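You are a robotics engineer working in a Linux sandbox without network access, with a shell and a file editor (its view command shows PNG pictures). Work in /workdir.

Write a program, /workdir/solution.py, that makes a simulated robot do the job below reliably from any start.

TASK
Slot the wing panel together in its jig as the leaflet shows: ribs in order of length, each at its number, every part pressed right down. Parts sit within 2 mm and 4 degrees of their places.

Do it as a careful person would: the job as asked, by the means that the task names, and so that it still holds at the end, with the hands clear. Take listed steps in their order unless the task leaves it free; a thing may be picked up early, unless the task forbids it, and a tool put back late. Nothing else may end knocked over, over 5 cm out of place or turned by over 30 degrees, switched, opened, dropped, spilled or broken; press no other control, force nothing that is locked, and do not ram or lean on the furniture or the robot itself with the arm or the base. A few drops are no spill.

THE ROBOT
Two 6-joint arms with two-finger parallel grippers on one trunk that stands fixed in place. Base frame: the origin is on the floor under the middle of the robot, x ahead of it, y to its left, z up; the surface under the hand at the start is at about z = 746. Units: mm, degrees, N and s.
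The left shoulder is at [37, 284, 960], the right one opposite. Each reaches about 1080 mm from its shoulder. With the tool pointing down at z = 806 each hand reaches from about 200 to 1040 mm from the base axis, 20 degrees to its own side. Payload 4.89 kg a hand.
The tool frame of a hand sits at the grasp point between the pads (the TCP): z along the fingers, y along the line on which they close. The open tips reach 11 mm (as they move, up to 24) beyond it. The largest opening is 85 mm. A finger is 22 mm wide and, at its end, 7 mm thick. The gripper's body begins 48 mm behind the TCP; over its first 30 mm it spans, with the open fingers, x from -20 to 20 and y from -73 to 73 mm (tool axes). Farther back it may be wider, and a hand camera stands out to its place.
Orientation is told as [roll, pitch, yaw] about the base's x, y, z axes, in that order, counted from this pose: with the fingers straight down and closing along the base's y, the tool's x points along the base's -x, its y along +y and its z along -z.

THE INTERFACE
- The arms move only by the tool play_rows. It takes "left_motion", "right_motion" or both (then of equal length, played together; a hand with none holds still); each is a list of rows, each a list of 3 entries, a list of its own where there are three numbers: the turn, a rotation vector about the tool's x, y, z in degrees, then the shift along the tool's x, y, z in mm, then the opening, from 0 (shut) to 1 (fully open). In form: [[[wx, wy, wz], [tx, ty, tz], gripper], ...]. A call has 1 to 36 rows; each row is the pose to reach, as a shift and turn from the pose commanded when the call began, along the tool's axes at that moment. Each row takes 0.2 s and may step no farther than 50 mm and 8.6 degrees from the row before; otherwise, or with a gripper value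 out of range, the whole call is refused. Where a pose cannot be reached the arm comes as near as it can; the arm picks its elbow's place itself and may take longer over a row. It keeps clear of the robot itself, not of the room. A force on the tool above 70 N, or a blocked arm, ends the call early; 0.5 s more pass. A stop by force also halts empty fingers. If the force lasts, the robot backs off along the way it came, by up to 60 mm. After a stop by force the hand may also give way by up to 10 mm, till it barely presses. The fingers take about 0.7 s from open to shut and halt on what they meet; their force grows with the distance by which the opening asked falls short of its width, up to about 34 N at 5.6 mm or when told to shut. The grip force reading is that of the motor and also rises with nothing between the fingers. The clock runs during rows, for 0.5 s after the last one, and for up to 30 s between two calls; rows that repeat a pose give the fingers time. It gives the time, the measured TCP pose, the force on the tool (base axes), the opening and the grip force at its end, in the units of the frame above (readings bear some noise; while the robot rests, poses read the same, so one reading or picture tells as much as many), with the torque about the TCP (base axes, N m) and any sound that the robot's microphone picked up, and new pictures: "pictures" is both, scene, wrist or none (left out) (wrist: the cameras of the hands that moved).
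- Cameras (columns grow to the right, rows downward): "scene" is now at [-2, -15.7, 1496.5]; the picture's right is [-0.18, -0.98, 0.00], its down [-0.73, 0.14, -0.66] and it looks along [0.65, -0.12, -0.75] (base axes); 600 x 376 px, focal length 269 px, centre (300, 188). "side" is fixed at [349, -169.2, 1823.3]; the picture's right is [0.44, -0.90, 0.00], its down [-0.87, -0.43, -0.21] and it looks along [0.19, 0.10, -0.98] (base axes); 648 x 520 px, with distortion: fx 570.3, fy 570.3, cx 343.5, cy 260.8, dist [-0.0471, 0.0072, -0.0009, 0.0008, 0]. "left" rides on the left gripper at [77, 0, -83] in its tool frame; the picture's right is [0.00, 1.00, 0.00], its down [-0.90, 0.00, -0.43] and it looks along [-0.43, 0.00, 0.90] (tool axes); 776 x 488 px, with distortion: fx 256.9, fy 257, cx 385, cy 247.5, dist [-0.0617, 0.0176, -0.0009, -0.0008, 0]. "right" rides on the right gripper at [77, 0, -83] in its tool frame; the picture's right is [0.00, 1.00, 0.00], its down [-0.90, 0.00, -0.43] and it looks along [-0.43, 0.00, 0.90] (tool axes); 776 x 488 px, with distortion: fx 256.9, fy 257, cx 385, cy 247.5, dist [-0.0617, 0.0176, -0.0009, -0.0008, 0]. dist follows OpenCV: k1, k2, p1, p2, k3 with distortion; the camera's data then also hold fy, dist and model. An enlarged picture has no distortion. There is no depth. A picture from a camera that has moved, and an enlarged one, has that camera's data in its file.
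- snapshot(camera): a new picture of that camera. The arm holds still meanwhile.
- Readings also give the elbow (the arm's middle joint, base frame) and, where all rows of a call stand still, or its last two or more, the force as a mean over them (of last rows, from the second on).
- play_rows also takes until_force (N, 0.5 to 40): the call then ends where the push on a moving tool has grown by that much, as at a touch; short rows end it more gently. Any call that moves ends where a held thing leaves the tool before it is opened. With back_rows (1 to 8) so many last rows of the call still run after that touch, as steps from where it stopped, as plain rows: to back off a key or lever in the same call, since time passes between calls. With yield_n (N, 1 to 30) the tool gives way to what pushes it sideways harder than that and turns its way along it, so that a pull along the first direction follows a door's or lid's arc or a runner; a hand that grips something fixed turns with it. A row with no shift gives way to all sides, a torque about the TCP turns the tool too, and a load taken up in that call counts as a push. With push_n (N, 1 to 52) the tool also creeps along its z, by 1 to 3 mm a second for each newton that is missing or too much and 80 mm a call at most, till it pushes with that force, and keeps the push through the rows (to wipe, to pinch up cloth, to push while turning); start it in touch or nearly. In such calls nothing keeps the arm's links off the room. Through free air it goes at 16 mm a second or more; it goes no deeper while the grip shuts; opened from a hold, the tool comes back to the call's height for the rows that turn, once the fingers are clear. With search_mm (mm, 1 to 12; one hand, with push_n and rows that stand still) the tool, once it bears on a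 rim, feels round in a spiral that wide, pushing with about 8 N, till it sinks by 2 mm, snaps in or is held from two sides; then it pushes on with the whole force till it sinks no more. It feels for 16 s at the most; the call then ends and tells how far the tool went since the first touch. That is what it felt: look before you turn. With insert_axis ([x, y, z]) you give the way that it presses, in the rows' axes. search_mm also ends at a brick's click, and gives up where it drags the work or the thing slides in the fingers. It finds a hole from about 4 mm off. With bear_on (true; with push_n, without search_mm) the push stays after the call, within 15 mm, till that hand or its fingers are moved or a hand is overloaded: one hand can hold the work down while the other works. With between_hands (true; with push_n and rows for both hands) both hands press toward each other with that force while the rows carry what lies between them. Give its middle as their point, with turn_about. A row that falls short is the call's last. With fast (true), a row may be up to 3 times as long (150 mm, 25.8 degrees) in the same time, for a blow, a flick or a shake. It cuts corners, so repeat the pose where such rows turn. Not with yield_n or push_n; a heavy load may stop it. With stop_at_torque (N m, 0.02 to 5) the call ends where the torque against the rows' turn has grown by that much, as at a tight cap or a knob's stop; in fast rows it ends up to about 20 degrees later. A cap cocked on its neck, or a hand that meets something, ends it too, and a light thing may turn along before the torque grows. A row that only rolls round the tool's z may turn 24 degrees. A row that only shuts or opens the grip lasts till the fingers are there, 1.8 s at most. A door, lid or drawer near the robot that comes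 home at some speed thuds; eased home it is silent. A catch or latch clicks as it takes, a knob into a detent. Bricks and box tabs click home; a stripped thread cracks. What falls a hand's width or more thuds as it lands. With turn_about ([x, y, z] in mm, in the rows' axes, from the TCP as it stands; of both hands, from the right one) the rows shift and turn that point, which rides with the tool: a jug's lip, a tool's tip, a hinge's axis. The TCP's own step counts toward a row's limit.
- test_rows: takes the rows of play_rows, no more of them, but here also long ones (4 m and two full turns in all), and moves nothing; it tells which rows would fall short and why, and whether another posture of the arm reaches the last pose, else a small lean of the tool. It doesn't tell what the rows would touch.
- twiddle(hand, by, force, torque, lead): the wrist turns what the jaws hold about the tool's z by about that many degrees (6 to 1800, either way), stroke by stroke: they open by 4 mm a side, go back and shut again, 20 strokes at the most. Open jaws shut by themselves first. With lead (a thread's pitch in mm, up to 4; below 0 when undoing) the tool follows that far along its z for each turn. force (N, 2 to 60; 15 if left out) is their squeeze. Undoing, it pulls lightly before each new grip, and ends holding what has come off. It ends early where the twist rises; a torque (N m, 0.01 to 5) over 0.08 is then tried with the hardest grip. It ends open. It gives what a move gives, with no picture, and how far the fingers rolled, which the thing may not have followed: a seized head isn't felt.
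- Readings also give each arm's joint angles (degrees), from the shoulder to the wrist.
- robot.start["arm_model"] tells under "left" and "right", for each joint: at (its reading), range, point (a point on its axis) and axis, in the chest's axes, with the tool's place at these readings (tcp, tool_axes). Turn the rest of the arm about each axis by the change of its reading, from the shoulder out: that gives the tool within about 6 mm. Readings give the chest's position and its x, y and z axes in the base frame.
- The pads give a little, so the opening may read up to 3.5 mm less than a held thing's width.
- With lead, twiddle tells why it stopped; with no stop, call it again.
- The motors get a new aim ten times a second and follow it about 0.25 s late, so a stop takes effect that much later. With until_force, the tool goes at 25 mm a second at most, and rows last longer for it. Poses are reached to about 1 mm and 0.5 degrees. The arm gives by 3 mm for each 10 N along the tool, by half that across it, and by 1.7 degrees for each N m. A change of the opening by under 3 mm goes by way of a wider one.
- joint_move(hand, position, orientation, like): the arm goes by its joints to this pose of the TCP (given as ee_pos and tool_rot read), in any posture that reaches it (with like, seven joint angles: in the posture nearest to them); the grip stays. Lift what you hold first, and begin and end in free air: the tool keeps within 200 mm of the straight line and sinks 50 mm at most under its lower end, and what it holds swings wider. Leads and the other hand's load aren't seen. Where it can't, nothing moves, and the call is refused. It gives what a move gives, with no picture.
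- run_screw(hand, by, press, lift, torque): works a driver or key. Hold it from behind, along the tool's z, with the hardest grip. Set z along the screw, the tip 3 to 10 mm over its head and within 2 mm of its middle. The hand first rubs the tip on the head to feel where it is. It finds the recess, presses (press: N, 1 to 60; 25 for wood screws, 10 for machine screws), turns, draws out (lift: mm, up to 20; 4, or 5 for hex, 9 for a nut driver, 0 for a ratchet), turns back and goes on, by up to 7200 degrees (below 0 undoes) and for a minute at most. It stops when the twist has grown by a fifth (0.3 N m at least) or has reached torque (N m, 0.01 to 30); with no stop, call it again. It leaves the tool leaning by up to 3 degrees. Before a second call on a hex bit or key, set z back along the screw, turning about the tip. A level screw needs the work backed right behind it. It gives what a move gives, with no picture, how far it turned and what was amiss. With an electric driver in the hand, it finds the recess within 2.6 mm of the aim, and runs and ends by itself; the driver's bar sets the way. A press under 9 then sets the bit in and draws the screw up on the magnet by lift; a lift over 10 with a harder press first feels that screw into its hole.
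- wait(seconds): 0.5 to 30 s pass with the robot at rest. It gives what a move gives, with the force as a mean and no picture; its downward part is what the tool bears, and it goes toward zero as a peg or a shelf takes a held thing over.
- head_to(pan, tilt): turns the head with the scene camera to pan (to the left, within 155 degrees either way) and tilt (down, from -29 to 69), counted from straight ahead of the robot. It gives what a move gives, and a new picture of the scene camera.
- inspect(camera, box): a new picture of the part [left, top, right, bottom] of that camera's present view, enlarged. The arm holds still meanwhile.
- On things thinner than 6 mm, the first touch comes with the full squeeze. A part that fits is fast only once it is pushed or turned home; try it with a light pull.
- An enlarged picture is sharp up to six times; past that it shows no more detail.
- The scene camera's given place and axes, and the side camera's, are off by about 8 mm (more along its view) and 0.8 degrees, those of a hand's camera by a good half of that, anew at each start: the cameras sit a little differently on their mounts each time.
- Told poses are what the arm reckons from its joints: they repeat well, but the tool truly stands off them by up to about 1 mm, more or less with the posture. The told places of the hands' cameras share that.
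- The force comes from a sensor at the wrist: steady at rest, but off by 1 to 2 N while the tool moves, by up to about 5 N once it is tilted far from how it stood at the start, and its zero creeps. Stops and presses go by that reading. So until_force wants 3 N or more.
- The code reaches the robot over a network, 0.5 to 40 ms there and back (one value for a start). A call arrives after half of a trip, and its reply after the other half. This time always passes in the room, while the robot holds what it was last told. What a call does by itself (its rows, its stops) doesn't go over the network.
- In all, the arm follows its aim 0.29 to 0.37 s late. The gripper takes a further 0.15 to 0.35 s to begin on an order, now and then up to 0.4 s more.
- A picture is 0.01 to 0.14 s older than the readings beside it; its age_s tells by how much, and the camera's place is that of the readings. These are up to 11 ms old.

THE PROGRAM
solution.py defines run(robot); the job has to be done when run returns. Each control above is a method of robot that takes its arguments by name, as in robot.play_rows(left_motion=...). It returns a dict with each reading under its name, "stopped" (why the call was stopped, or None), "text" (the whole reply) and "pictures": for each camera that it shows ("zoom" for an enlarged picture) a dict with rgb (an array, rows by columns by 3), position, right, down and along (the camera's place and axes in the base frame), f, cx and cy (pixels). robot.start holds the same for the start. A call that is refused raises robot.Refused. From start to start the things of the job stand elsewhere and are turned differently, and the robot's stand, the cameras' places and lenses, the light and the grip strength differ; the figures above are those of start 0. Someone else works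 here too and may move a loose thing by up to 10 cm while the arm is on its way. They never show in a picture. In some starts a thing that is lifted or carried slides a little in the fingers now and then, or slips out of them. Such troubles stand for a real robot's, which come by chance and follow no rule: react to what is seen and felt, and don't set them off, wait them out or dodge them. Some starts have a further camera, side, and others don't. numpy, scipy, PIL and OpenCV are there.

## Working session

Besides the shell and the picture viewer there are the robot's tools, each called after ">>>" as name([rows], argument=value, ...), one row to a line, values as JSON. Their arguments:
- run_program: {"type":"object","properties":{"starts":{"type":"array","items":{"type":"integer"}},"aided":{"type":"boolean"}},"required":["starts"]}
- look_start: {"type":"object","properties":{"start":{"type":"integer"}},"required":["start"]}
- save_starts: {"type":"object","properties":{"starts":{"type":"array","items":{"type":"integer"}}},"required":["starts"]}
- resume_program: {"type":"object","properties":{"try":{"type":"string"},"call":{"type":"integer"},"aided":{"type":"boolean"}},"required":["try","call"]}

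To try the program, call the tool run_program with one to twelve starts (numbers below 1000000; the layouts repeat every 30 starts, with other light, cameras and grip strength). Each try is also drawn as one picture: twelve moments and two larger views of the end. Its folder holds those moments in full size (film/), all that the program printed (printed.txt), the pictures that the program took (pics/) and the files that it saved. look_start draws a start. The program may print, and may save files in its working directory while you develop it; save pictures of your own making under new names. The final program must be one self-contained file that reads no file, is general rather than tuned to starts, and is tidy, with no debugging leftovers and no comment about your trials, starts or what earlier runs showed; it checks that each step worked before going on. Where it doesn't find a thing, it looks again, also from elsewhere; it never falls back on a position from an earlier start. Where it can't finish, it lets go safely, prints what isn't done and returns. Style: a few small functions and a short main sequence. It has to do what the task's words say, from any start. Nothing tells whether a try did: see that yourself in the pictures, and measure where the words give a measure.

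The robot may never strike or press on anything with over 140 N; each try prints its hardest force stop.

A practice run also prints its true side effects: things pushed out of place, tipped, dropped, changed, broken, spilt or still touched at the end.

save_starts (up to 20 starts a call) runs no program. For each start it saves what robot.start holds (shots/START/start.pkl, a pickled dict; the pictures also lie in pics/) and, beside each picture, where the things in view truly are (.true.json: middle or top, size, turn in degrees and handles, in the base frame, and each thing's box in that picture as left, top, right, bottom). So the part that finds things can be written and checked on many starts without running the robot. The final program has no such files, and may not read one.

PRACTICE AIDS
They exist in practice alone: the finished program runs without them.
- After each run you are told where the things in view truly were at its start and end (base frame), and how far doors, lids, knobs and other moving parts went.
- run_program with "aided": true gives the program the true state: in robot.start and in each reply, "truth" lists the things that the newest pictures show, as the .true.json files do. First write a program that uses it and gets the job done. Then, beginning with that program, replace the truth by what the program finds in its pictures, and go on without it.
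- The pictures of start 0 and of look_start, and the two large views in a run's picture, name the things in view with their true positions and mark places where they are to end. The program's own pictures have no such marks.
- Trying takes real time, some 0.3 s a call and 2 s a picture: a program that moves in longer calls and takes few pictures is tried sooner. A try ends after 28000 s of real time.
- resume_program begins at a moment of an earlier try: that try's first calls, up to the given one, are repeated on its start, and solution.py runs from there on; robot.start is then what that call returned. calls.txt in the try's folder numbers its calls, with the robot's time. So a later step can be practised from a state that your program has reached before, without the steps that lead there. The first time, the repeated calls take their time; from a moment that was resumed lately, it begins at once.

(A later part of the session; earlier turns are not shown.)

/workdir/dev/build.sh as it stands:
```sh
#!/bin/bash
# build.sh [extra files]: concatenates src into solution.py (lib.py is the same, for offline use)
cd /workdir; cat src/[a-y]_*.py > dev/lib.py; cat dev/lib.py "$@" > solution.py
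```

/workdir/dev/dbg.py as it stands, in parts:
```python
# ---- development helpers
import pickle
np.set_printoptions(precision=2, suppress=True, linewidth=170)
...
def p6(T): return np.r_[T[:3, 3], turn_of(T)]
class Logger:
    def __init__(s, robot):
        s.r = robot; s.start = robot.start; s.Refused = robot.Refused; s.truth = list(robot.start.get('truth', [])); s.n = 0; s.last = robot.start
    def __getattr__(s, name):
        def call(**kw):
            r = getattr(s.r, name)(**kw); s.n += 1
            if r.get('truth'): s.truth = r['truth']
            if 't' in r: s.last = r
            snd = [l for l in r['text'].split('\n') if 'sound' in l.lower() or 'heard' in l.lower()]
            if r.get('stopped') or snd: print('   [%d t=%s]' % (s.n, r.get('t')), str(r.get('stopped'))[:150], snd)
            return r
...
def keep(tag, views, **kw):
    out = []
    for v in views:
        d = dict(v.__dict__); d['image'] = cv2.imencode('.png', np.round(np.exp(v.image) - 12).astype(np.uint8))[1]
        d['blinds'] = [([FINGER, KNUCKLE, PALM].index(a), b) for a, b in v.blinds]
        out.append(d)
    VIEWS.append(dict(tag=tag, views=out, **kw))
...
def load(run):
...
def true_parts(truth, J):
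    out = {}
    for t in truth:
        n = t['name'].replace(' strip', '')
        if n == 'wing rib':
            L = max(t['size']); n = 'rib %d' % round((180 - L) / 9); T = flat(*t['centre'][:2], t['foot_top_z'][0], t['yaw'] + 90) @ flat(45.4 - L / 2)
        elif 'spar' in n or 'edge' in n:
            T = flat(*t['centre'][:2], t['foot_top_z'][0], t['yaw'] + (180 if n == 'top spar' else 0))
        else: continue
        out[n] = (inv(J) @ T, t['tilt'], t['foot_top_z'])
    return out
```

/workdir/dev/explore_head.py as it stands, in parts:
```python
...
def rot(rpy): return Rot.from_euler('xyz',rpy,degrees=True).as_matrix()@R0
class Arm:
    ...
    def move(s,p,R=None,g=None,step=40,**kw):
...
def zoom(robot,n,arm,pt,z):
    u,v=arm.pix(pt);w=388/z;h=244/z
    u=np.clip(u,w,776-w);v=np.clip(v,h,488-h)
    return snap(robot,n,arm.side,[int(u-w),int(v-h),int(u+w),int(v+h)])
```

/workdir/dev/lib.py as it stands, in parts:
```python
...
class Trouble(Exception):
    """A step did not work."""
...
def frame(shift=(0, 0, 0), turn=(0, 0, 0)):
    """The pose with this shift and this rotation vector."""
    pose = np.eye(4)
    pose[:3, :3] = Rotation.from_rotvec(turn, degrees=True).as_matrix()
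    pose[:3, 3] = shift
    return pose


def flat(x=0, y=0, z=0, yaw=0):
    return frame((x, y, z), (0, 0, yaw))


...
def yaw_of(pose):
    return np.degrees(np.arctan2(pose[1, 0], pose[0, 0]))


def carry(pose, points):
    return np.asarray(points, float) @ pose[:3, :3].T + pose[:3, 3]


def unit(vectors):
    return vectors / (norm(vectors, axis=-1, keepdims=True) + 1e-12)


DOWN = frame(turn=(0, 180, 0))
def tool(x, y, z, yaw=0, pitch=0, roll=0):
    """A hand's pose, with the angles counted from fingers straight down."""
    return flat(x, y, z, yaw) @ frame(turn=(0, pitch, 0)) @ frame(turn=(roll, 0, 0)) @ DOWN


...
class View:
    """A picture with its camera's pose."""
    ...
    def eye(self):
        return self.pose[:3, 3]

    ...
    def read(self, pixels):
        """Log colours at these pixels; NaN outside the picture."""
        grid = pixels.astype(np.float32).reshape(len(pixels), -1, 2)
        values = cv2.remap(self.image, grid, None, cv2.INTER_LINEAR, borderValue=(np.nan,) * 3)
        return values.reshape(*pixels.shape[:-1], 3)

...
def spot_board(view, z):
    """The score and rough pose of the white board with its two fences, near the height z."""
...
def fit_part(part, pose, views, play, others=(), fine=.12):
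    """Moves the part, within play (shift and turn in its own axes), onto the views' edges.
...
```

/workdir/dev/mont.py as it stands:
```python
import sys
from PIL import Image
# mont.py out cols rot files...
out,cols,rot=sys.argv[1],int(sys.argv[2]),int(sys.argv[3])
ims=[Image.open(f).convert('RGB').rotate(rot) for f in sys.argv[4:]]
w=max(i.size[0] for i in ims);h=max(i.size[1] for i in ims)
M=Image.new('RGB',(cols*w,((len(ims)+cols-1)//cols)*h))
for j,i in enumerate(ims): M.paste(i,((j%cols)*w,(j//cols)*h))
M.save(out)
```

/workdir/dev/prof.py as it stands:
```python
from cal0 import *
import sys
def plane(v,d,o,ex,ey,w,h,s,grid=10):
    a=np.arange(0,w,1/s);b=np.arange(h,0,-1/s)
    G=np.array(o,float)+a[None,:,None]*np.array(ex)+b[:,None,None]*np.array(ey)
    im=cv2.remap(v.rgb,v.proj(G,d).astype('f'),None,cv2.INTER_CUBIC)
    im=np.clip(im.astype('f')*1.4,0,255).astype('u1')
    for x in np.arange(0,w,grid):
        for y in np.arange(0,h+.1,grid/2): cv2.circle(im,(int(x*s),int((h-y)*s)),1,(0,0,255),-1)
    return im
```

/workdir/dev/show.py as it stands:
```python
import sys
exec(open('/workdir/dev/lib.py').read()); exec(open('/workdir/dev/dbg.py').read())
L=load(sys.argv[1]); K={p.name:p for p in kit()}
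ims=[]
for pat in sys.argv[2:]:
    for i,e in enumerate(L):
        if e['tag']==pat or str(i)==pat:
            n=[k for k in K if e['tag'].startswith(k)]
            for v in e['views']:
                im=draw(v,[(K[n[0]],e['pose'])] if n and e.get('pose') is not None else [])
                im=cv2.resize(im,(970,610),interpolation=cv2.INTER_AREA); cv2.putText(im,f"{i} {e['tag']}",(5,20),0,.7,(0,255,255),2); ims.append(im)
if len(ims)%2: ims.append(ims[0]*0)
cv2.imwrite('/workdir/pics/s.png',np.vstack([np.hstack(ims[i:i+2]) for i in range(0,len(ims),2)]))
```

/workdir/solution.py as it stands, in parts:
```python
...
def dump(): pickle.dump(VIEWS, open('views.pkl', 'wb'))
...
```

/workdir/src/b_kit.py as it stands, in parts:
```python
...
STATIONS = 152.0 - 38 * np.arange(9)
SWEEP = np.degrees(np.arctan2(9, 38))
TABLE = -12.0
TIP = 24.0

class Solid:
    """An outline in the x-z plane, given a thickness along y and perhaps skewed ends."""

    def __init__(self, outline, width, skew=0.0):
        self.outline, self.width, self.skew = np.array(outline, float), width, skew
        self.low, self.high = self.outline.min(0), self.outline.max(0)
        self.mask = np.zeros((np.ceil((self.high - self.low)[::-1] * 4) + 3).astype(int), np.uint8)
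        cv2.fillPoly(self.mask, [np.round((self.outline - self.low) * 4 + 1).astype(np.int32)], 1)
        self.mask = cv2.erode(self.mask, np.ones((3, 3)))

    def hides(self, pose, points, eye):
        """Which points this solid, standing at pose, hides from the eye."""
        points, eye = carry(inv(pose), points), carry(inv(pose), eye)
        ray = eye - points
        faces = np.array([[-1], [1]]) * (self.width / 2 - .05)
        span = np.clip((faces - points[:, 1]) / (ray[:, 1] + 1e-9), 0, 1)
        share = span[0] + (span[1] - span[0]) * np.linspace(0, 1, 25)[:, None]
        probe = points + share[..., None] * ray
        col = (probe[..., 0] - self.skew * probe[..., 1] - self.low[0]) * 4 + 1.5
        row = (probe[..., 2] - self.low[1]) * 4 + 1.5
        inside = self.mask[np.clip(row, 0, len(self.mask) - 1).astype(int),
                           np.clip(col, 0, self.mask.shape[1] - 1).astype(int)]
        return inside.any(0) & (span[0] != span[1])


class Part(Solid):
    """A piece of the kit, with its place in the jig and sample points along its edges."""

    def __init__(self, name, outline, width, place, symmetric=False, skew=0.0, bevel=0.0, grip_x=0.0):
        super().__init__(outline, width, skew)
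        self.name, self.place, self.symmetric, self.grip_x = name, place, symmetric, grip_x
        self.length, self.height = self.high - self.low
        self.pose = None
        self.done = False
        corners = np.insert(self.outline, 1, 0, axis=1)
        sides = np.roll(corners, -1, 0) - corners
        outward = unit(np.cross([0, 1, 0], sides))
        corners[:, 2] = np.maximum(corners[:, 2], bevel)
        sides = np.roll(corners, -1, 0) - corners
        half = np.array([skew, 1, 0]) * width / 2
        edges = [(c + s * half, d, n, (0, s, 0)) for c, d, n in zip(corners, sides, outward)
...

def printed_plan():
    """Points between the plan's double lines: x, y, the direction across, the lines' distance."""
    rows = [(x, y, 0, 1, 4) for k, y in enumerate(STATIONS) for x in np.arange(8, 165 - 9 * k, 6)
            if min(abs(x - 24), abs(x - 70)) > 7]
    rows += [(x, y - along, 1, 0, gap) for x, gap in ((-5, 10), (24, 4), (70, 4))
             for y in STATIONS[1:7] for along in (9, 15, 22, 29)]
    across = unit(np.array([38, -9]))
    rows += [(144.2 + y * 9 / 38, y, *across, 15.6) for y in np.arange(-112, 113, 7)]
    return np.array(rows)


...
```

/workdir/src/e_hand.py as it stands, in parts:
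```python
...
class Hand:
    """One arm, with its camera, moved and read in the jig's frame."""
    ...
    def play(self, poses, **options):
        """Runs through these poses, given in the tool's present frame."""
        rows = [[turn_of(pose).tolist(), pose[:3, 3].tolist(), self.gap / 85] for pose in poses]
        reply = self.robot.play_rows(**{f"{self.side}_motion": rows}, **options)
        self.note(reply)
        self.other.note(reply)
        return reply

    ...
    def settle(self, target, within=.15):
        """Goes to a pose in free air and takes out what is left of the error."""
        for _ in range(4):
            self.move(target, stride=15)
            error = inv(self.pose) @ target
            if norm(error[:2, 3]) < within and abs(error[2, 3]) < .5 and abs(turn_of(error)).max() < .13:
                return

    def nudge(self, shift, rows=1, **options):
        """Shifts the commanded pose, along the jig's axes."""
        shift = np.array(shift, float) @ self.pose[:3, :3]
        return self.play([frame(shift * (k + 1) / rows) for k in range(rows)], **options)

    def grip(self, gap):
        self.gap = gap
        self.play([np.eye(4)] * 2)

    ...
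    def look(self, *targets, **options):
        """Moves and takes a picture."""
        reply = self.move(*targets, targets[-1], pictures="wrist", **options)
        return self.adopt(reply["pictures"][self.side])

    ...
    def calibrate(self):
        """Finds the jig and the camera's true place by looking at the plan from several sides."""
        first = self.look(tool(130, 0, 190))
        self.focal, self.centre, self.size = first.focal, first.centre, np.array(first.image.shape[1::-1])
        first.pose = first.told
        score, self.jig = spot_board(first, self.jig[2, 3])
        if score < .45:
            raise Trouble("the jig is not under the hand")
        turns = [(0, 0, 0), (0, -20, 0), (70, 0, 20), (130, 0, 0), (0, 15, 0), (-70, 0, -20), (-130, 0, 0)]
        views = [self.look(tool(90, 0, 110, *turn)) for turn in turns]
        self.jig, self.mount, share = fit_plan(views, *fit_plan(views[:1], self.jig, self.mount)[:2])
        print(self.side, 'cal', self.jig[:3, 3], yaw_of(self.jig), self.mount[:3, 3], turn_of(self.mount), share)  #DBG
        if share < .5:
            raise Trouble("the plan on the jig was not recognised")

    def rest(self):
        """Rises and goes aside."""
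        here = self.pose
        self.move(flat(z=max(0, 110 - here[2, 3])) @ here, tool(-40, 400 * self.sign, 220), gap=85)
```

View /workdir/pics/s.png

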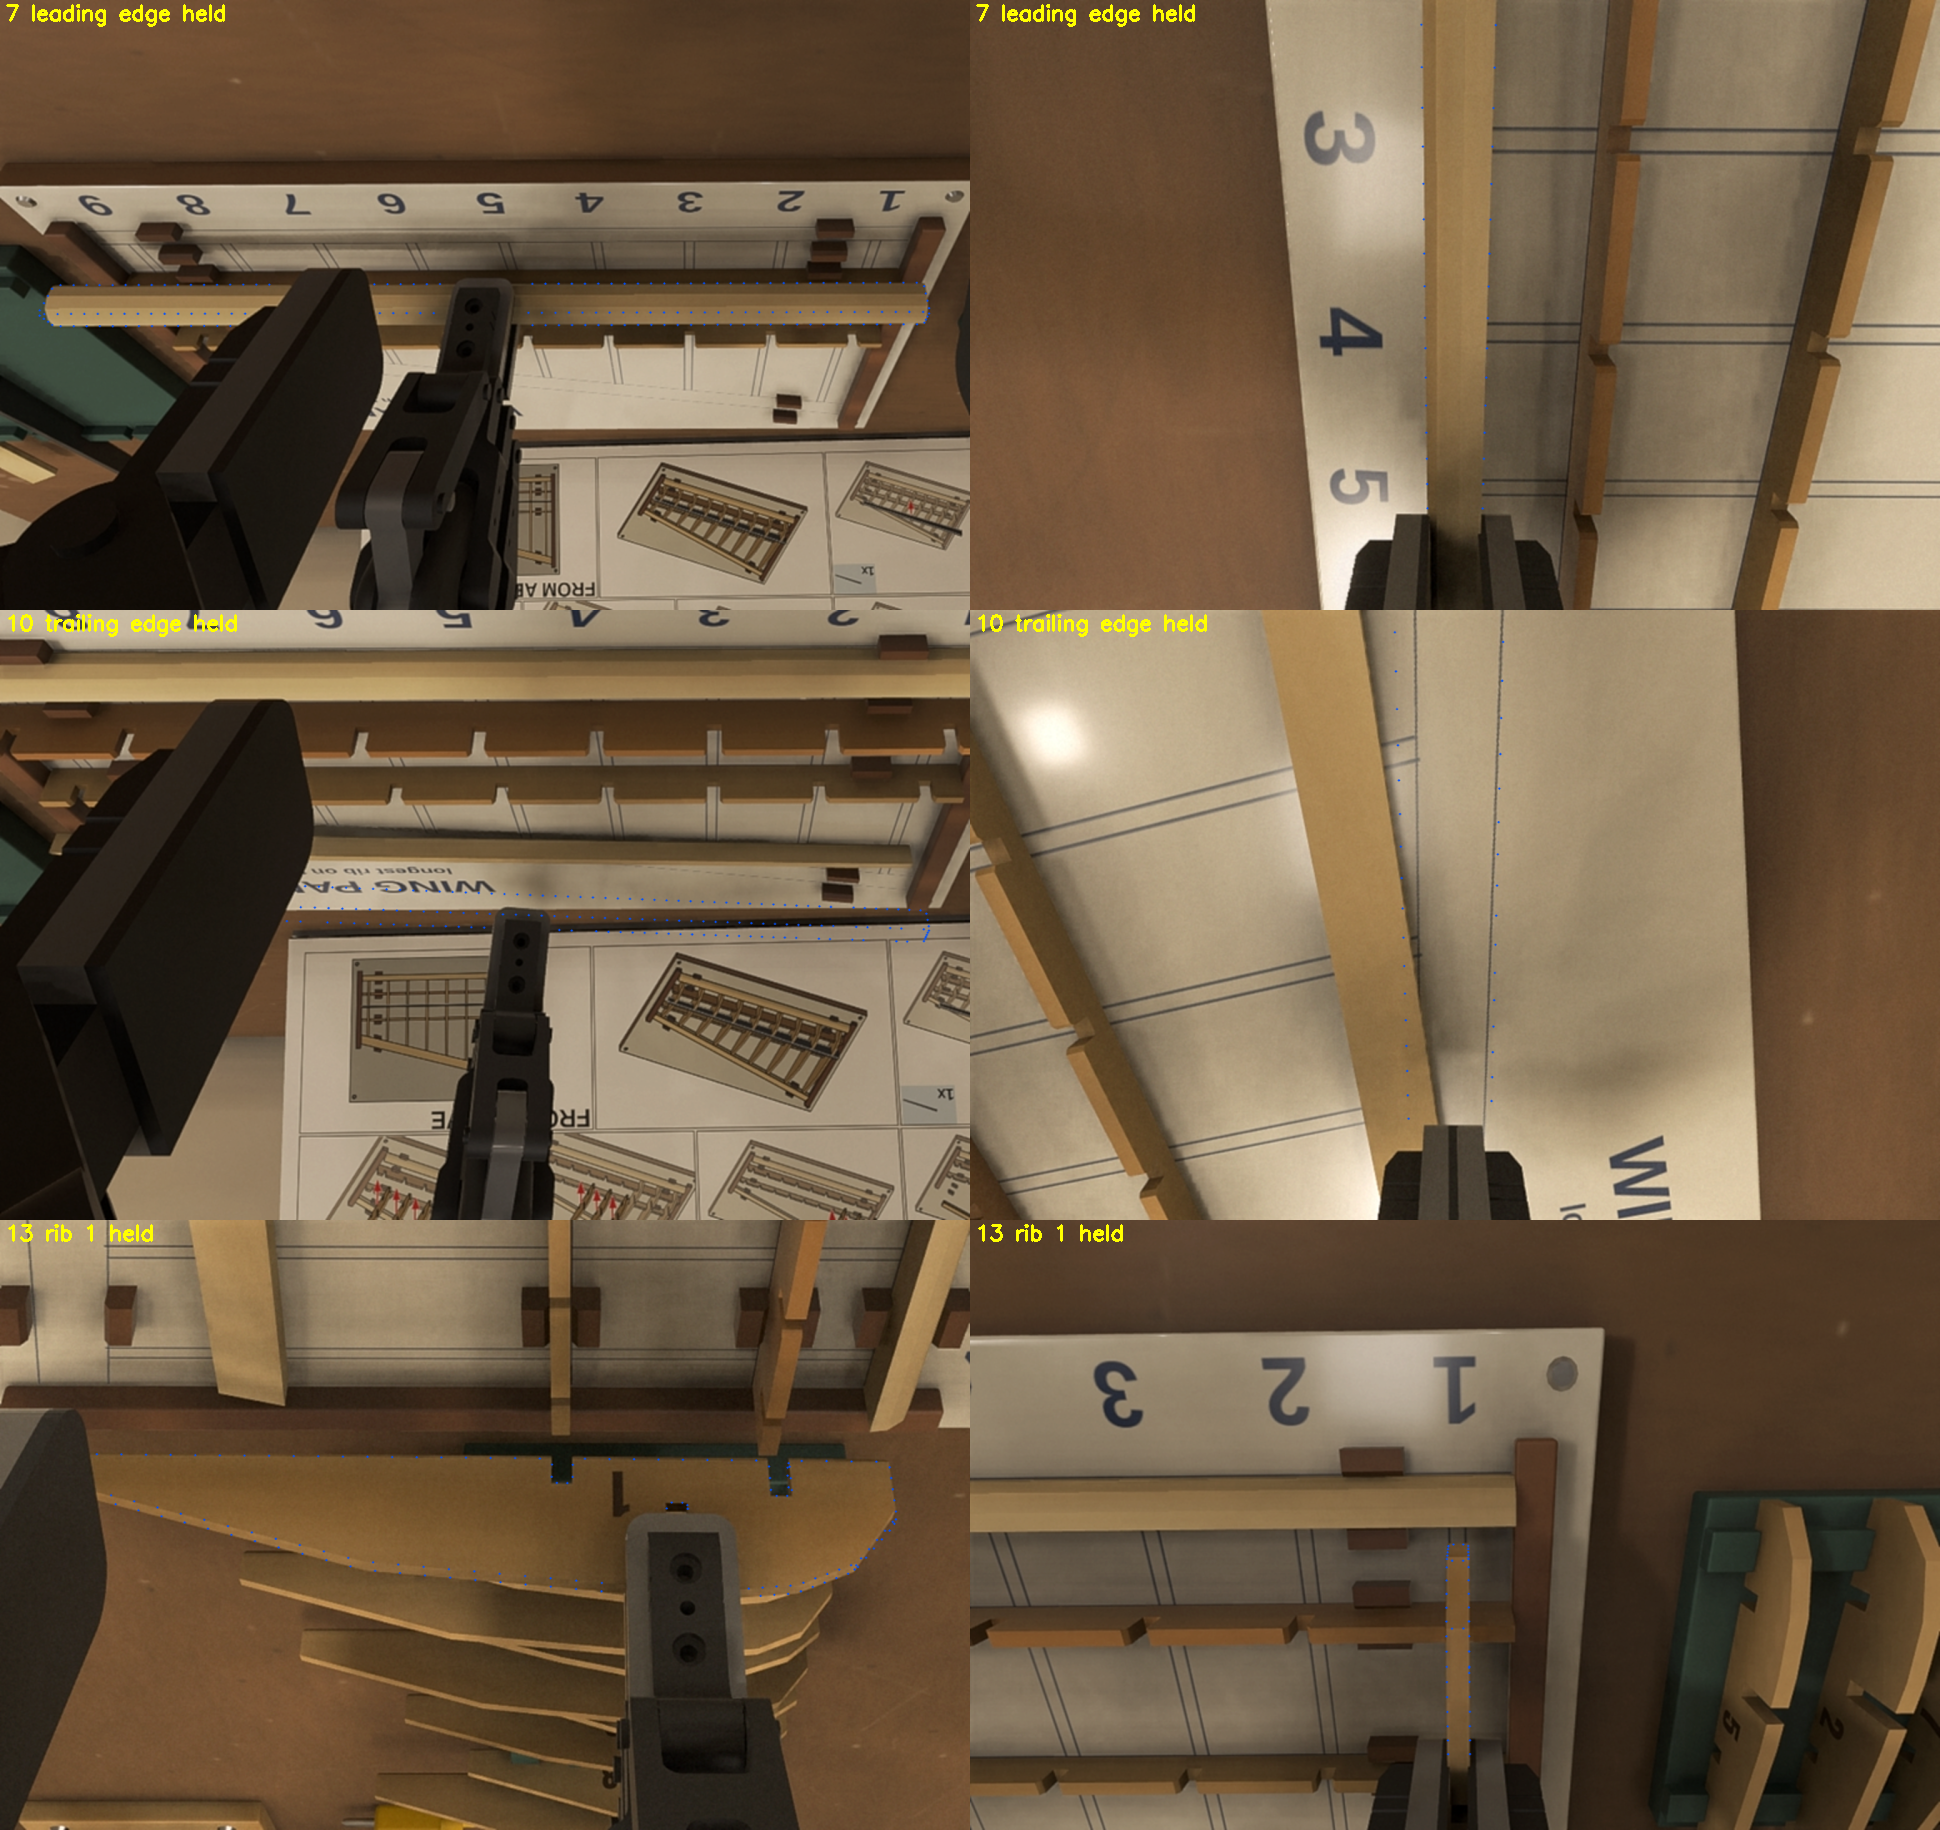

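```bash
cd /workdir
cat dev/explore_head.py > solution.py; cat >> solution.py <<'EOF'
def run(robot):
    L=Arm(robot,'left');Rr=Arm(robot,'right')
    Rr.move([560,-326,900],rot([0,0,0]))
    Rr.move([520,-326,800],rot([0,-40,0]))
    zoom(robot,'end_near',Rr,[545,-326,757],3.5)
    Rr.move([560,-326,850],rot([0,0,0]))
    zoom(robot,'top_near',Rr,[550,-326,757],4)
    Rr.move([860,-326,850],rot([0,0,0]))
    zoom(robot,'top_far',Rr,[870,-326,757],4)
    Rr.move([700,-120,850],rot([0,0,0]))
    Rr.move([600,-100,800],rot([0,-40,0]))
    zoom(robot,'blocks',Rr,[640,-120,757],3)
    zoom(robot,'blocks2',Rr,[710,-120,757],5)
    pickle.dump(P,open('P.pkl','wb'))
EOF
```

```text
(no output)
```

>>> run_program(starts=[2])

```text
start 2: the program ran to its end; ended at 15 s after 11 calls; force stops 0; side effects: none; picture: runs/009_start2/film.png
truly, at the start (base frame, mm): wing rib middle [659.0, 463.0, 766.0], turned -90.0 degrees; wing rib middle [641.0, 436.0, 764.0], turned -90.0 degrees; wing rib middle [672.0, 409.0, 767.0], turned -90.0 degrees; wing rib middle [650.0, 382.0, 765.0], turned -90.0 degrees; wing rib middle [636.0, 355.0, 763.0], turned -90.0 degrees; wing rib middle [663.0, 328.0, 766.0], turned -90.0 degrees; wing rib middle [645.0, 301.0, 764.0], turned -90.0 degrees; wing rib middle [668.0, 274.0, 767.0], turned -90.0 degrees; wing rib middle [654.0, 247.0, 765.0], turned -90.0 degrees; main spar middle [710.0, -212.0, 761.0], turned 0.0 degrees; rear spar middle [710.0, -243.0, 758.0], turned 0.0 degrees; top spar middle [710.0, -274.0, 762.0], turned 0.0 degrees; leading edge strip middle [710.0, -307.0, 758.0], turned 0.0 degrees; trailing edge strip middle [710.0, -346.0, 756.0], turned 0.0 degrees; leaflet middle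 [949.0, 91.0, 873.0], turned -87.0 degrees; yellow video lead middle [636.0, 569.0, 743.0]
truly, at the end (base frame, mm): wing rib middle [659.0, 463.0, 766.0], turned -90.0 degrees; wing rib middle [641.0, 436.0, 764.0], turned -90.0 degrees; wing rib middle [672.0, 409.0, 767.0], turned -90.0 degrees; wing rib middle [650.0, 382.0, 765.0], turned -90.0 degrees; wing rib middle [636.0, 355.0, 763.0], turned -90.0 degrees; wing rib middle [663.0, 328.0, 766.0], turned -90.0 degrees; wing rib middle [645.0, 301.0, 764.0], turned -90.0 degrees; wing rib middle [668.0, 274.0, 767.0], turned -90.0 degrees; wing rib middle [654.0, 247.0, 765.0], turned -90.0 degrees; main spar middle [710.0, -212.0, 761.0], turned 0.0 degrees; rear spar middle [710.0, -243.0, 758.0], turned 0.0 degrees; top spar middle [710.0, -274.0, 762.0], turned 0.0 degrees; leading edge strip middle [710.0, -307.0, 758.0], turned 0.0 degrees; trailing edge strip middle [710.0, -346.0, 756.0], turned 0.0 degrees; leaflet middle [949.0, 91.0, 873.0], turned -87.0 degrees; yellow video lead middle [636.0, 569.0, 743.0]
None [559.4, -325.4, 899.8] [0.0, 0.0, 0.0]
None [520.4, -326.0, 799.6] [0.2, -39.9, -0.2]
None [559.9, -325.7, 849.7] [0.1, -0.1, -0.1]
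None [859.5, -325.9, 850.1] [0.1, -0.1, -0.1]
None [700.4, -119.8, 849.7] [0.1, -0.1, -0.1]
None [600.6, -99.7, 800.3] [0.3, -40.1, -0.2]
```

```bash
cd /workdir/runs/009_start2; python3 ../../dev/mont.py m1.png 2 180 end_near.png top_near.png top_far.png blocks.png
```

```text
(no output)
```

View /workdir/runs/009_start2/m1.png

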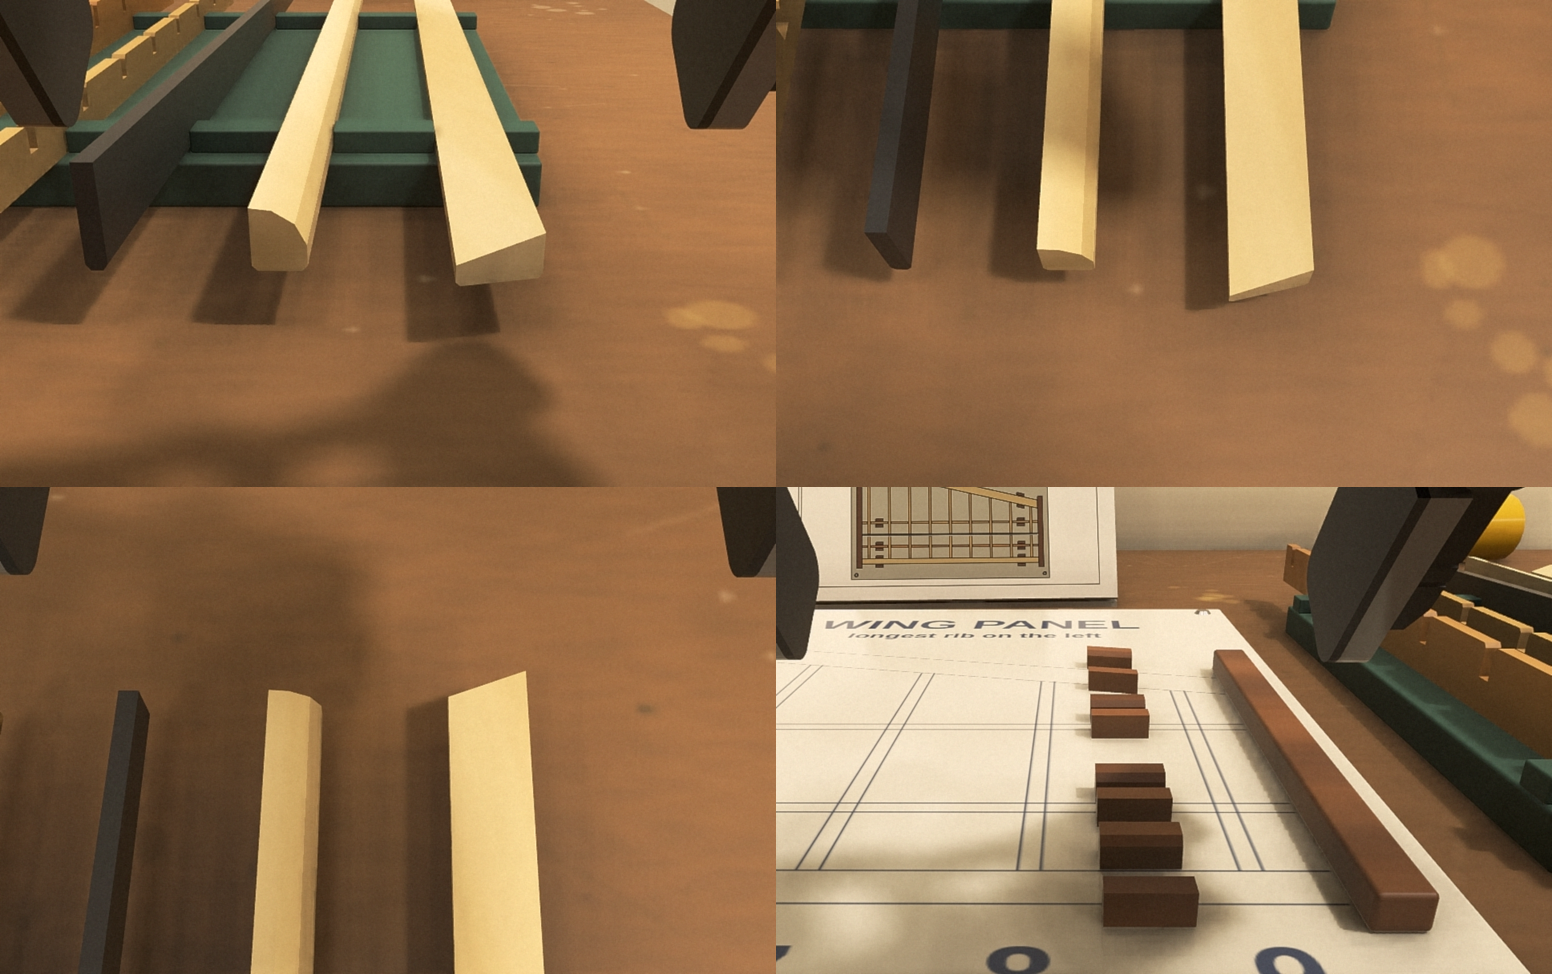

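```bash
cd /workdir/dev; cat > p2.py <<'EOF'
from prof import *
P=pickle.load(open('../runs/009_start2/P.pkl','rb'))
d=np.array([-1.59,1.39,-9.46,0.31,0.28,-0.19])
v=View(P['end_near'])
a=plane(v,d,[544.8,-267.7,747.2],[0,-1,0],[0,0,1],50,30,20,grid=4)
k=9/38
b=plane(v,d,[540.3-k*15,-346.7+15,747.2],[k,-1,0],[0,0,1],30,30,20,grid=4)
v=View(P['blocks'])
c=plane(v,d,[567.6,-100.7,747.2],[0,-1,0],[0,0,1],80,20,20,grid=4)
cv2.imwrite('../pics/r.png',np.vstack([np.hstack([a,b]),c])[...,::-1])
EOF
python3 p2.py
```

```text
(no output)
```

View /workdir/pics/r.png

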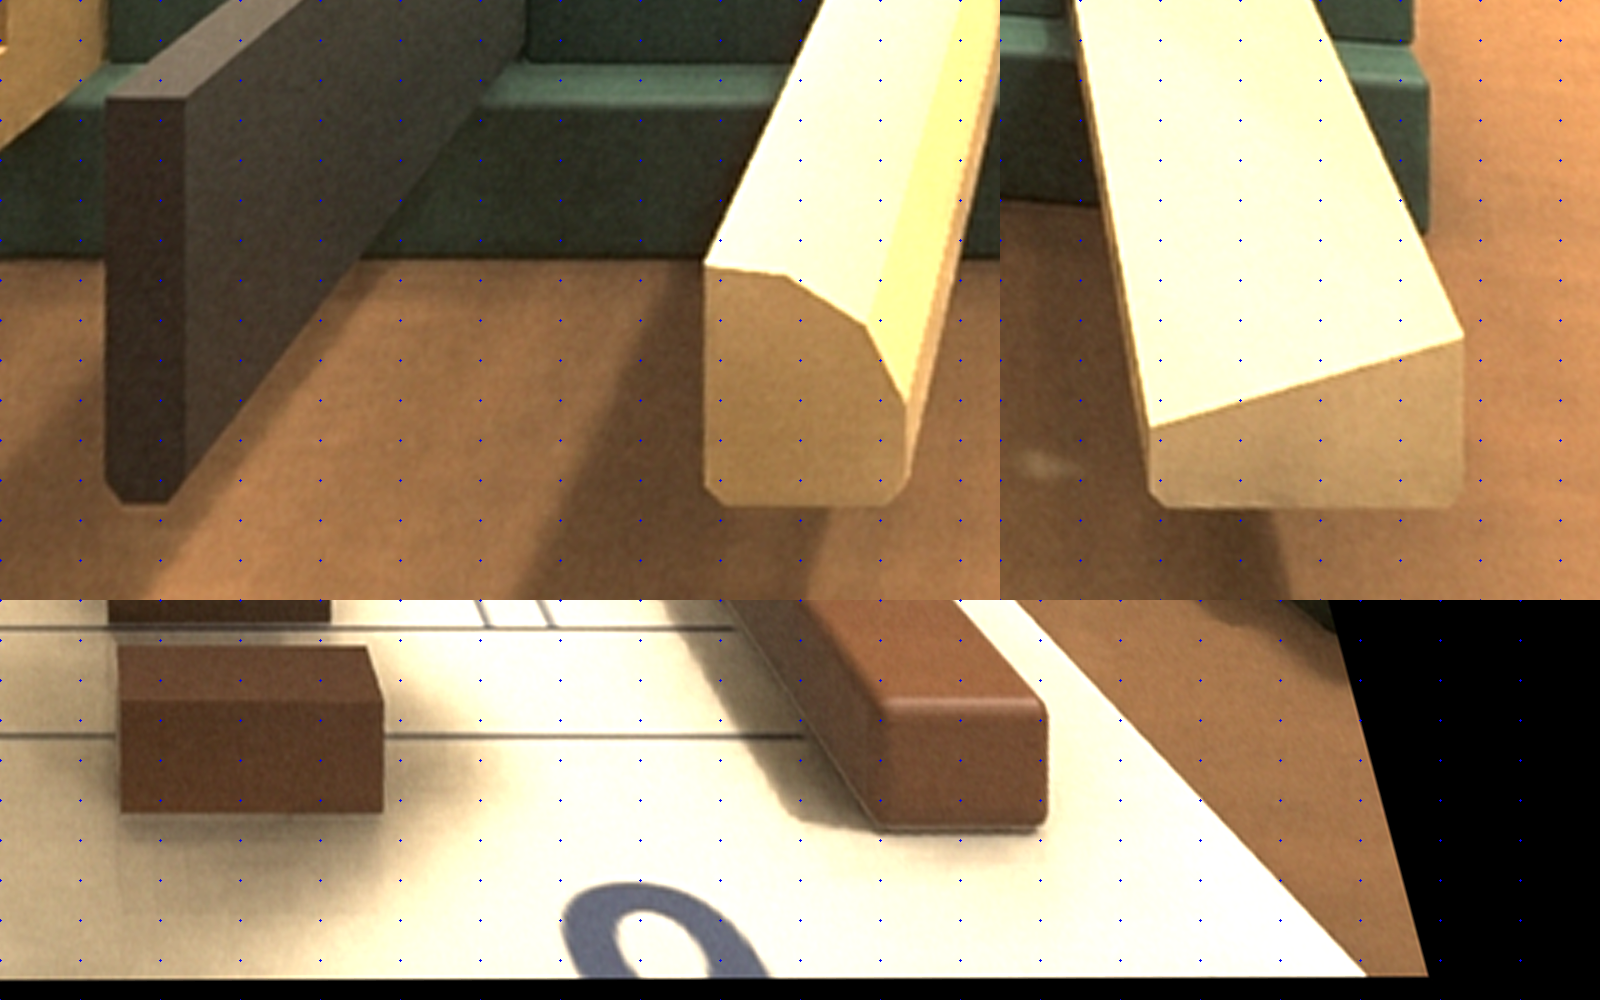

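```bash
cd /workdir; python3 - <<'EOF'
s=open('src/b_kit.py').read()
i=s.index('class Solid:'); j=s.index('def printed_plan')
new='''class Solid:
    """A prism: an outline in the x-z plane with a depth along y, then mapped by axes."""

    def __init__(self, outline, depth, axes=np.eye(3)):
        self.outline, self.axes = np.array(outline, float), np.array(axes, float)
        self.low = np.insert(self.outline.min(0), 1, -depth / 2)
        self.high = np.insert(self.outline.max(0), 1, depth / 2)
        mask = np.zeros((np.ceil(np.ptp(self.outline, axis=0)[::-1] * 4) + 3).astype(int), np.uint8)
        cv2.fillPoly(mask, [np.round((self.outline - self.low[::2]) * 4 + 1).astype(np.int32)], 1)
        self.mask = cv2.erode(mask, np.ones((3, 3)))

    def hides(self, pose, points, eye):
        """Which points this solid, standing at pose, hides from the eye."""
        start, end = (carry(inv(pose), p) @ inv(self.axes).T for p in (points, eye))
        ray = end - start + 1e-9
        bounds = (np.array([self.low + .05, self.high - .05])[:, None] - start) / ray
        enter, leave = np.maximum(bounds.min(0).max(1), 0), np.minimum(bounds.max(0).min(1), 1)
        hit = enter < leave
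        share = np.linspace(enter[hit], leave[hit], 15)[..., None]
        cells = (((start[hit] + share * ray[hit]) - self.low) * 4 + 1.5).astype(int)
        hit[hit] = self.mask[cells[..., 2], cells[..., 0]].any(0)
        return hit


class Part(Solid):
    """A piece of the kit: x along it, y across, z up. It knows its edges and its place."""

    def __init__(self, name, place, outline, depth, axes=np.eye(3), bevel=0.0, grip=(0, .7), symmetric=False):
        super().__init__(outline, depth, axes)
        self.name, self.place, self.grip, self.symmetric = name, place, grip, symmetric
        self.pose, self.done = None, False
        corners, half = np.insert(self.outline, 1, 0, axis=1), np.array([0, depth / 2, 0])
        self.corners = np.r_[corners - half, corners + half] @ self.axes.T
        self.length, self.width, self.height = np.ptp(self.corners, axis=0)
        outward = unit(np.cross([0, 1, 0], np.roll(corners, -1, 0) - corners))
        corners[:, 2] = np.maximum(corners[:, 2], bevel)
        edges = [(c + s * half, run, n, (0, s, 0)) for s in (-1, 1)
                 for c, run, n in zip(corners, np.roll(corners, -1, 0) - corners, outward) if norm(run) > 3]
        edges += [(c - half, 2 * half, n, m) for c, n, m in zip(corners, outward, np.roll(outward, 1, 0))
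                  if n @ m < .89]
        rows = []
        for start, run, one, other in edges:
            count = int(max(2, norm(run) / (6 if norm(run) > 20 else 2)))
            rows += [(start + run * (k + .5) / count, run, one, other) for k in range(count)]
        points, runs, *normals = np.array(rows).transpose(1, 0, 2)
        self.points, self.tangents = points @ self.axes.T, unit(runs @ self.axes.T)
        self.normals = unit(np.array(normals) @ inv(self.axes))


def notched_spar(name, height, x):
    notch = [(3.2, height), (2.2, height - 1), (2.2, height / 2)]
    notch += [(-a, b) for a, b in notch[::-1]]
    top = [(y + a, b) for y in STATIONS for a, b in notch]
    outline = [(-165, 0), (165, 0), (165, height), *top, (-165, height)]
    return Part(name, flat(x, 0, 0, 90), outline, 4, grip=(0, 2), symmetric=True)


def edge_strip(name, place, length, top, skew=0.0):
    side = top[0][0]
    section = [(-side, 1), (1 - side, 0), (side - 1, 0), (side, 1), *top]
    return Part(name, place, section, length, [[skew, 1, 0], [1, 0, 0], [0, 0, 1]])


def rib(number):
    length, height = 180 - 9 * number, 31 - number
    nose, tail = -45.4, length - 45.4
    under = [(x + a, b) for x, depth in ((-22, 9.2), (24, 6.7))
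             for a, b in ((-2.2, 0), (-2.2, depth), (2.2, depth), (2.2, 0))]
    outline = [(nose, 0), *under, (tail, 0), (tail, 8.5), (.74 * length - 62, .82 * height),
               (8, .98 * height), (2.2, .985 * height), (2.2, 11), (-2.2, 11), (-2.2, .993 * height),
               (-9.5, height), (-23.5, .96 * height), (-36, .8 * height), (nose, .46 * height)]
    return Part(f"rib {number}", flat(46, STATIONS[number - 1]), outline, 4, bevel=1, grip=(1, 8))


def kit():
    """The parts in the leaflet's order."""
    return [notched_spar("main spar", 18, 24), notched_spar("rear spar", 13, 70),
            edge_strip("leading edge", flat(-5, 0, 0, 90), 330, [(5, 5.2), (3, 9), (-1, 11.5), (-5, 12)]),
            edge_strip("trailing edge", flat(144.2, 0, 0, 90 - SWEEP), 339.1, [(7.8, 8.4), (-7.8, 4)], -9 / 38),
            *(rib(number) for number in range(1, 10)),
            Part("top spar", flat(46, 0, 11, 90), [(-165, 0), (165, 0), (165, 20.3), (-165, 11.8)], 4,
                 bevel=.9, grip=(19, 3))]


'''
open('src/b_kit.py','w').write(s[:i]+new+s[j:])
s=open('dev/dbg.py').read()
s=s.replace("(180 if n == 'top spar' else 0)","180")
s=s.replace("            r = getattr(s.r, name)(**kw); s.n += 1\n","""            t0 = time.time(); r = getattr(s.r, name)(**kw); s.n += 1
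            s.times.append((name, time.time() - t0, r.get('t', 0), len(r.get('pictures') or ())))
""").replace("s.n = 0;","s.n = 0; s.times = [];").replace("import pickle","import pickle, time")
s=s.replace("snd = [l for l in r['text'].split('\\n') if 'sound' in l.lower() or 'heard' in l.lower()]","snd = [l[:160] for l in r['text'].split('\\n') if name in ('play_rows', 'wait') and not l.startswith(('left', 'right', 'chest', 'head', 't:', 'stopped', 'pictures', 'truth')) and l.strip()]")
open('dev/dbg.py','w').write(s)
EOF
cat > dev/base2.py <<'EOF'
def up(h, z): return flat(z=max(0, z - h.pose[2, 3])) @ h.pose
def run(robot):
    robot = Logger(robot)
    try: go(robot)
    finally:
        dump(); pickle.dump(robot.times, open('times.pkl', 'wb'))
def go(robot):
    score, jig = spot_board(View(robot.start['pictures']['scene']), 752)
    L, R = Hand(robot, 'left', jig), Hand(robot, 'right', jig)
    L.other, R.other = R, L
    L.rest(); R.calibrate()
    sv = [R.look(tool(150, y, 230, 0, 15)) for y in (0, -290, -420)]
    L.calibrate()
    sv += [L.look(tool(150, y, 230, 0, 15)) for y in (335,)]
    parts = kit()
    T = true_parts(robot.start['truth'], R.jig); T.update(true_parts(robot.truth, R.jig))
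    keep('survey', sv, truth=T)
    print('CAL done', robot.n, robot.last['t'])
    for part in parts: part.pose = T[part.name][0]
    def tru(part):
        t = true_parts(robot.truth, R.jig).get(part.name)
        return t and (t[0][:3, 3], round(yaw_of(t[0])), t[1], t[2])
    def pick(h, part, k=None):
        others = [(p, p.pose) for p in parts if p is not part]
        gs = lambda pose: [pose @ flat(part.grip[0], 0, part.grip[1] + TIP, yaw) @ DOWN for yaw in (0, 180)]
        k = int(np.argmin([abs(yaw_of(g @ DOWN)) + abs(yaw_of(part.place @ inv(part.pose) @ g @ DOWN)) for g in gs(part.pose)]))
        for tries in range(3):
            g = gs(part.pose)[k]
            v = h.look(up(h, 90), g @ frame((25 if part.length > 200 else -30, 0, -120 if part.length > 200 else -70)), gap=85)
            pose, a, b = fit_part(part, part.pose, [v], [5, 5, 0, 0, 0, 2], others)
            keep(part.name + ' look', [v], pose=pose)
            print('==', part.name, robot.n, robot.last['t'], 'look', p6(inv(part.pose) @ pose), '%.2f %.2f' % (a, b))
            t = true_parts(robot.truth, R.jig).get(part.name)
            if t and norm(t[0][:3, 3] - pose[:3, 3]) > 4:
                print('  MOVED', part.pose[:3, 3], yaw_of(part.pose), tru(part)); part.pose = t[0]
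                if t[1] > 10: raise Trouble('lying')
                continue
            g = gs(pose)[k]
            v = h.look(flat(z=part.height + 4) @ g, gap=part.width + 12)
            keep(part.name + ' near', [v], pose=pose)
            t = true_parts(robot.truth, R.jig).get(part.name)
            if t and norm(t[0][:3, 3] - pose[:3, 3]) > 4:
                print('  MOVED late', part.pose[:3, 3], yaw_of(part.pose), tru(part)); part.pose = t[0]
                continue
            h.move(g, stride=12)
            h.grip(0)
            print('  shut', p6(inv(g) @ h.pose), h.force, h.opening, robot.last[h.side + '_grasp_force'])
            if h.opening > 2: return inv(h.pose) @ pose
            h.grip(20); h.nudge([0, 0, 40], 2)
        raise Trouble('no grip')
    for part in parts[1:3]:
        if abs(part.pose[1, 3]) < 215 and part.pose[2, 3] > -5:
            if R.pose[1, 3] < -300: L.rest()
            held = pick(R, part)
            R.nudge([0, 0, 40], 3)
            spot = flat(-110 - 50 * parts.index(part), -20, TABLE, 90)
            if abs(yaw_of(spot @ inv(held) @ DOWN) + 90) > 90: spot = spot @ flat(yaw=180)
            R.move(flat(z=50) @ spot @ inv(held), flat(z=4) @ spot @ inv(held))
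            R.nudge([0, 0, -6], 6, until_force=3)
            print('  park', p6(inv(spot) @ R.pose @ held), R.force, R.opening)
            R.grip(part.width + 10); R.nudge([0, 0, 40], 2); part.pose = spot
    for part in parts:
        h = L if 'rib' in part.name else R
        o = h.other
        others = [(p, p.pose) for p in parts if p is not part]
        if part.pose[0, 3] < -100 and 'rib' not in part.name and o.pose[1, 3] < 200: o.rest()
        held = pick(h, part)
        h.nudge([0, 0, 45], 3)
        place = part.place
        if part.symmetric and abs(yaw_of(place @ inv(held) @ DOWN)) > abs(yaw_of(place @ flat(yaw=180) @ inv(held) @ DOWN)): place = place @ flat(yaw=180)
        clear = {'main spar': 12, 'rear spar': 12, 'leading edge': 14, 'trailing edge': 12, 'top spar': 23}.get(part.name, 22)
        hover = flat(z=clear) @ place
        h.move(flat(z=45) @ flat(z=-place[2, 3]) @ place @ inv(held), hover @ inv(held))
        x, y = place[:2, 3]
        if 'rib' in part.name: ob = tool(x + 20, y - 170, 130, 90, -25)
        else: ob = tool(-150, 40, 150, 0, -35)
        if norm(ob[:3, 3] - o.pose[:3, 3]) > 5: o.move(up(o, 90), ob, gap=85)
        vs = [o.zoom(carry(hover, part.points)), h.zoom(carry(h.pose, [[0, 0, 15], [90, 0, 15]]))]
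        p2, a, b = fit_part(part, h.pose @ held, vs, [4, .6, 3, .5, 2, .4], others)
        keep(part.name + ' held', vs, pose=p2)
        print('  held', p6(inv(h.pose @ held) @ p2), '%.2f %.2f' % (a, b), 'opening', h.opening, 'obs', p6(inv(ob) @ o.pose), tru(part))
        if h.opening < 2: raise Trouble('dropped')
        held = inv(h.pose) @ p2
        goal = place @ inv(held)
        h.settle(flat(z=clear) @ goal, .25)
        f0 = h.force.copy()
        err = lambda: p6(inv(place) @ h.pose @ held)
        h.nudge([0, 0, -clear - 2], 8, until_force=4)
        print('    down', err(), h.force - f0)
        for i in range(2):
            if err()[2] < 1.2: break
            ax = 1 if part.length > 200 else 0
            rows = [frame(np.eye(3)[ax] * a) for a in 1.3 * np.sin(np.arange(1, 17) * np.pi / 8)]
            h.play(rows, push_n=5)
            print('    wiggle', err(), h.force - f0)
        h.play([np.eye(4)] * 3, push_n=15)
        print('    press', err(), h.force - f0)
        h.grip(part.width + 7)
        h.nudge([0, 0, 40], 2)
        v = o.zoom(carry(place, part.points))
        p3, a, b = fit_part(part, place, [v], [3, .5, 4, .5, 2, .4], others)
        keep(part.name + ' after', [v], pose=p3)
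        print('  after', p6(inv(place) @ p3), '%.2f %.2f' % (a, b), tru(part))
        part.pose = place
    R.rest(); L.rest()
EOF
sed -i 's/turns = \[(0, 0, 0), (0, -20, 0), (70, 0, 20), (130, 0, 0), (0, 15, 0), (-70, 0, -20), (-130, 0, 0)\]/turns = [(0, -20, 0), (100, 0, 20), (0, 15, 0), (-100, 0, -20)]/; s/self.jig, self.mount, share = fit_plan(views, \*fit_plan(views\[:1\], self.jig, self.mount)\[:2\])/self.jig, self.mount, share = fit_plan([first, *views], *fit_plan([first], self.jig, self.mount)[:2])/' src/e_hand.py
dev/build.sh dev/dbg.py dev/base2.py
```

```text
(no output)
```

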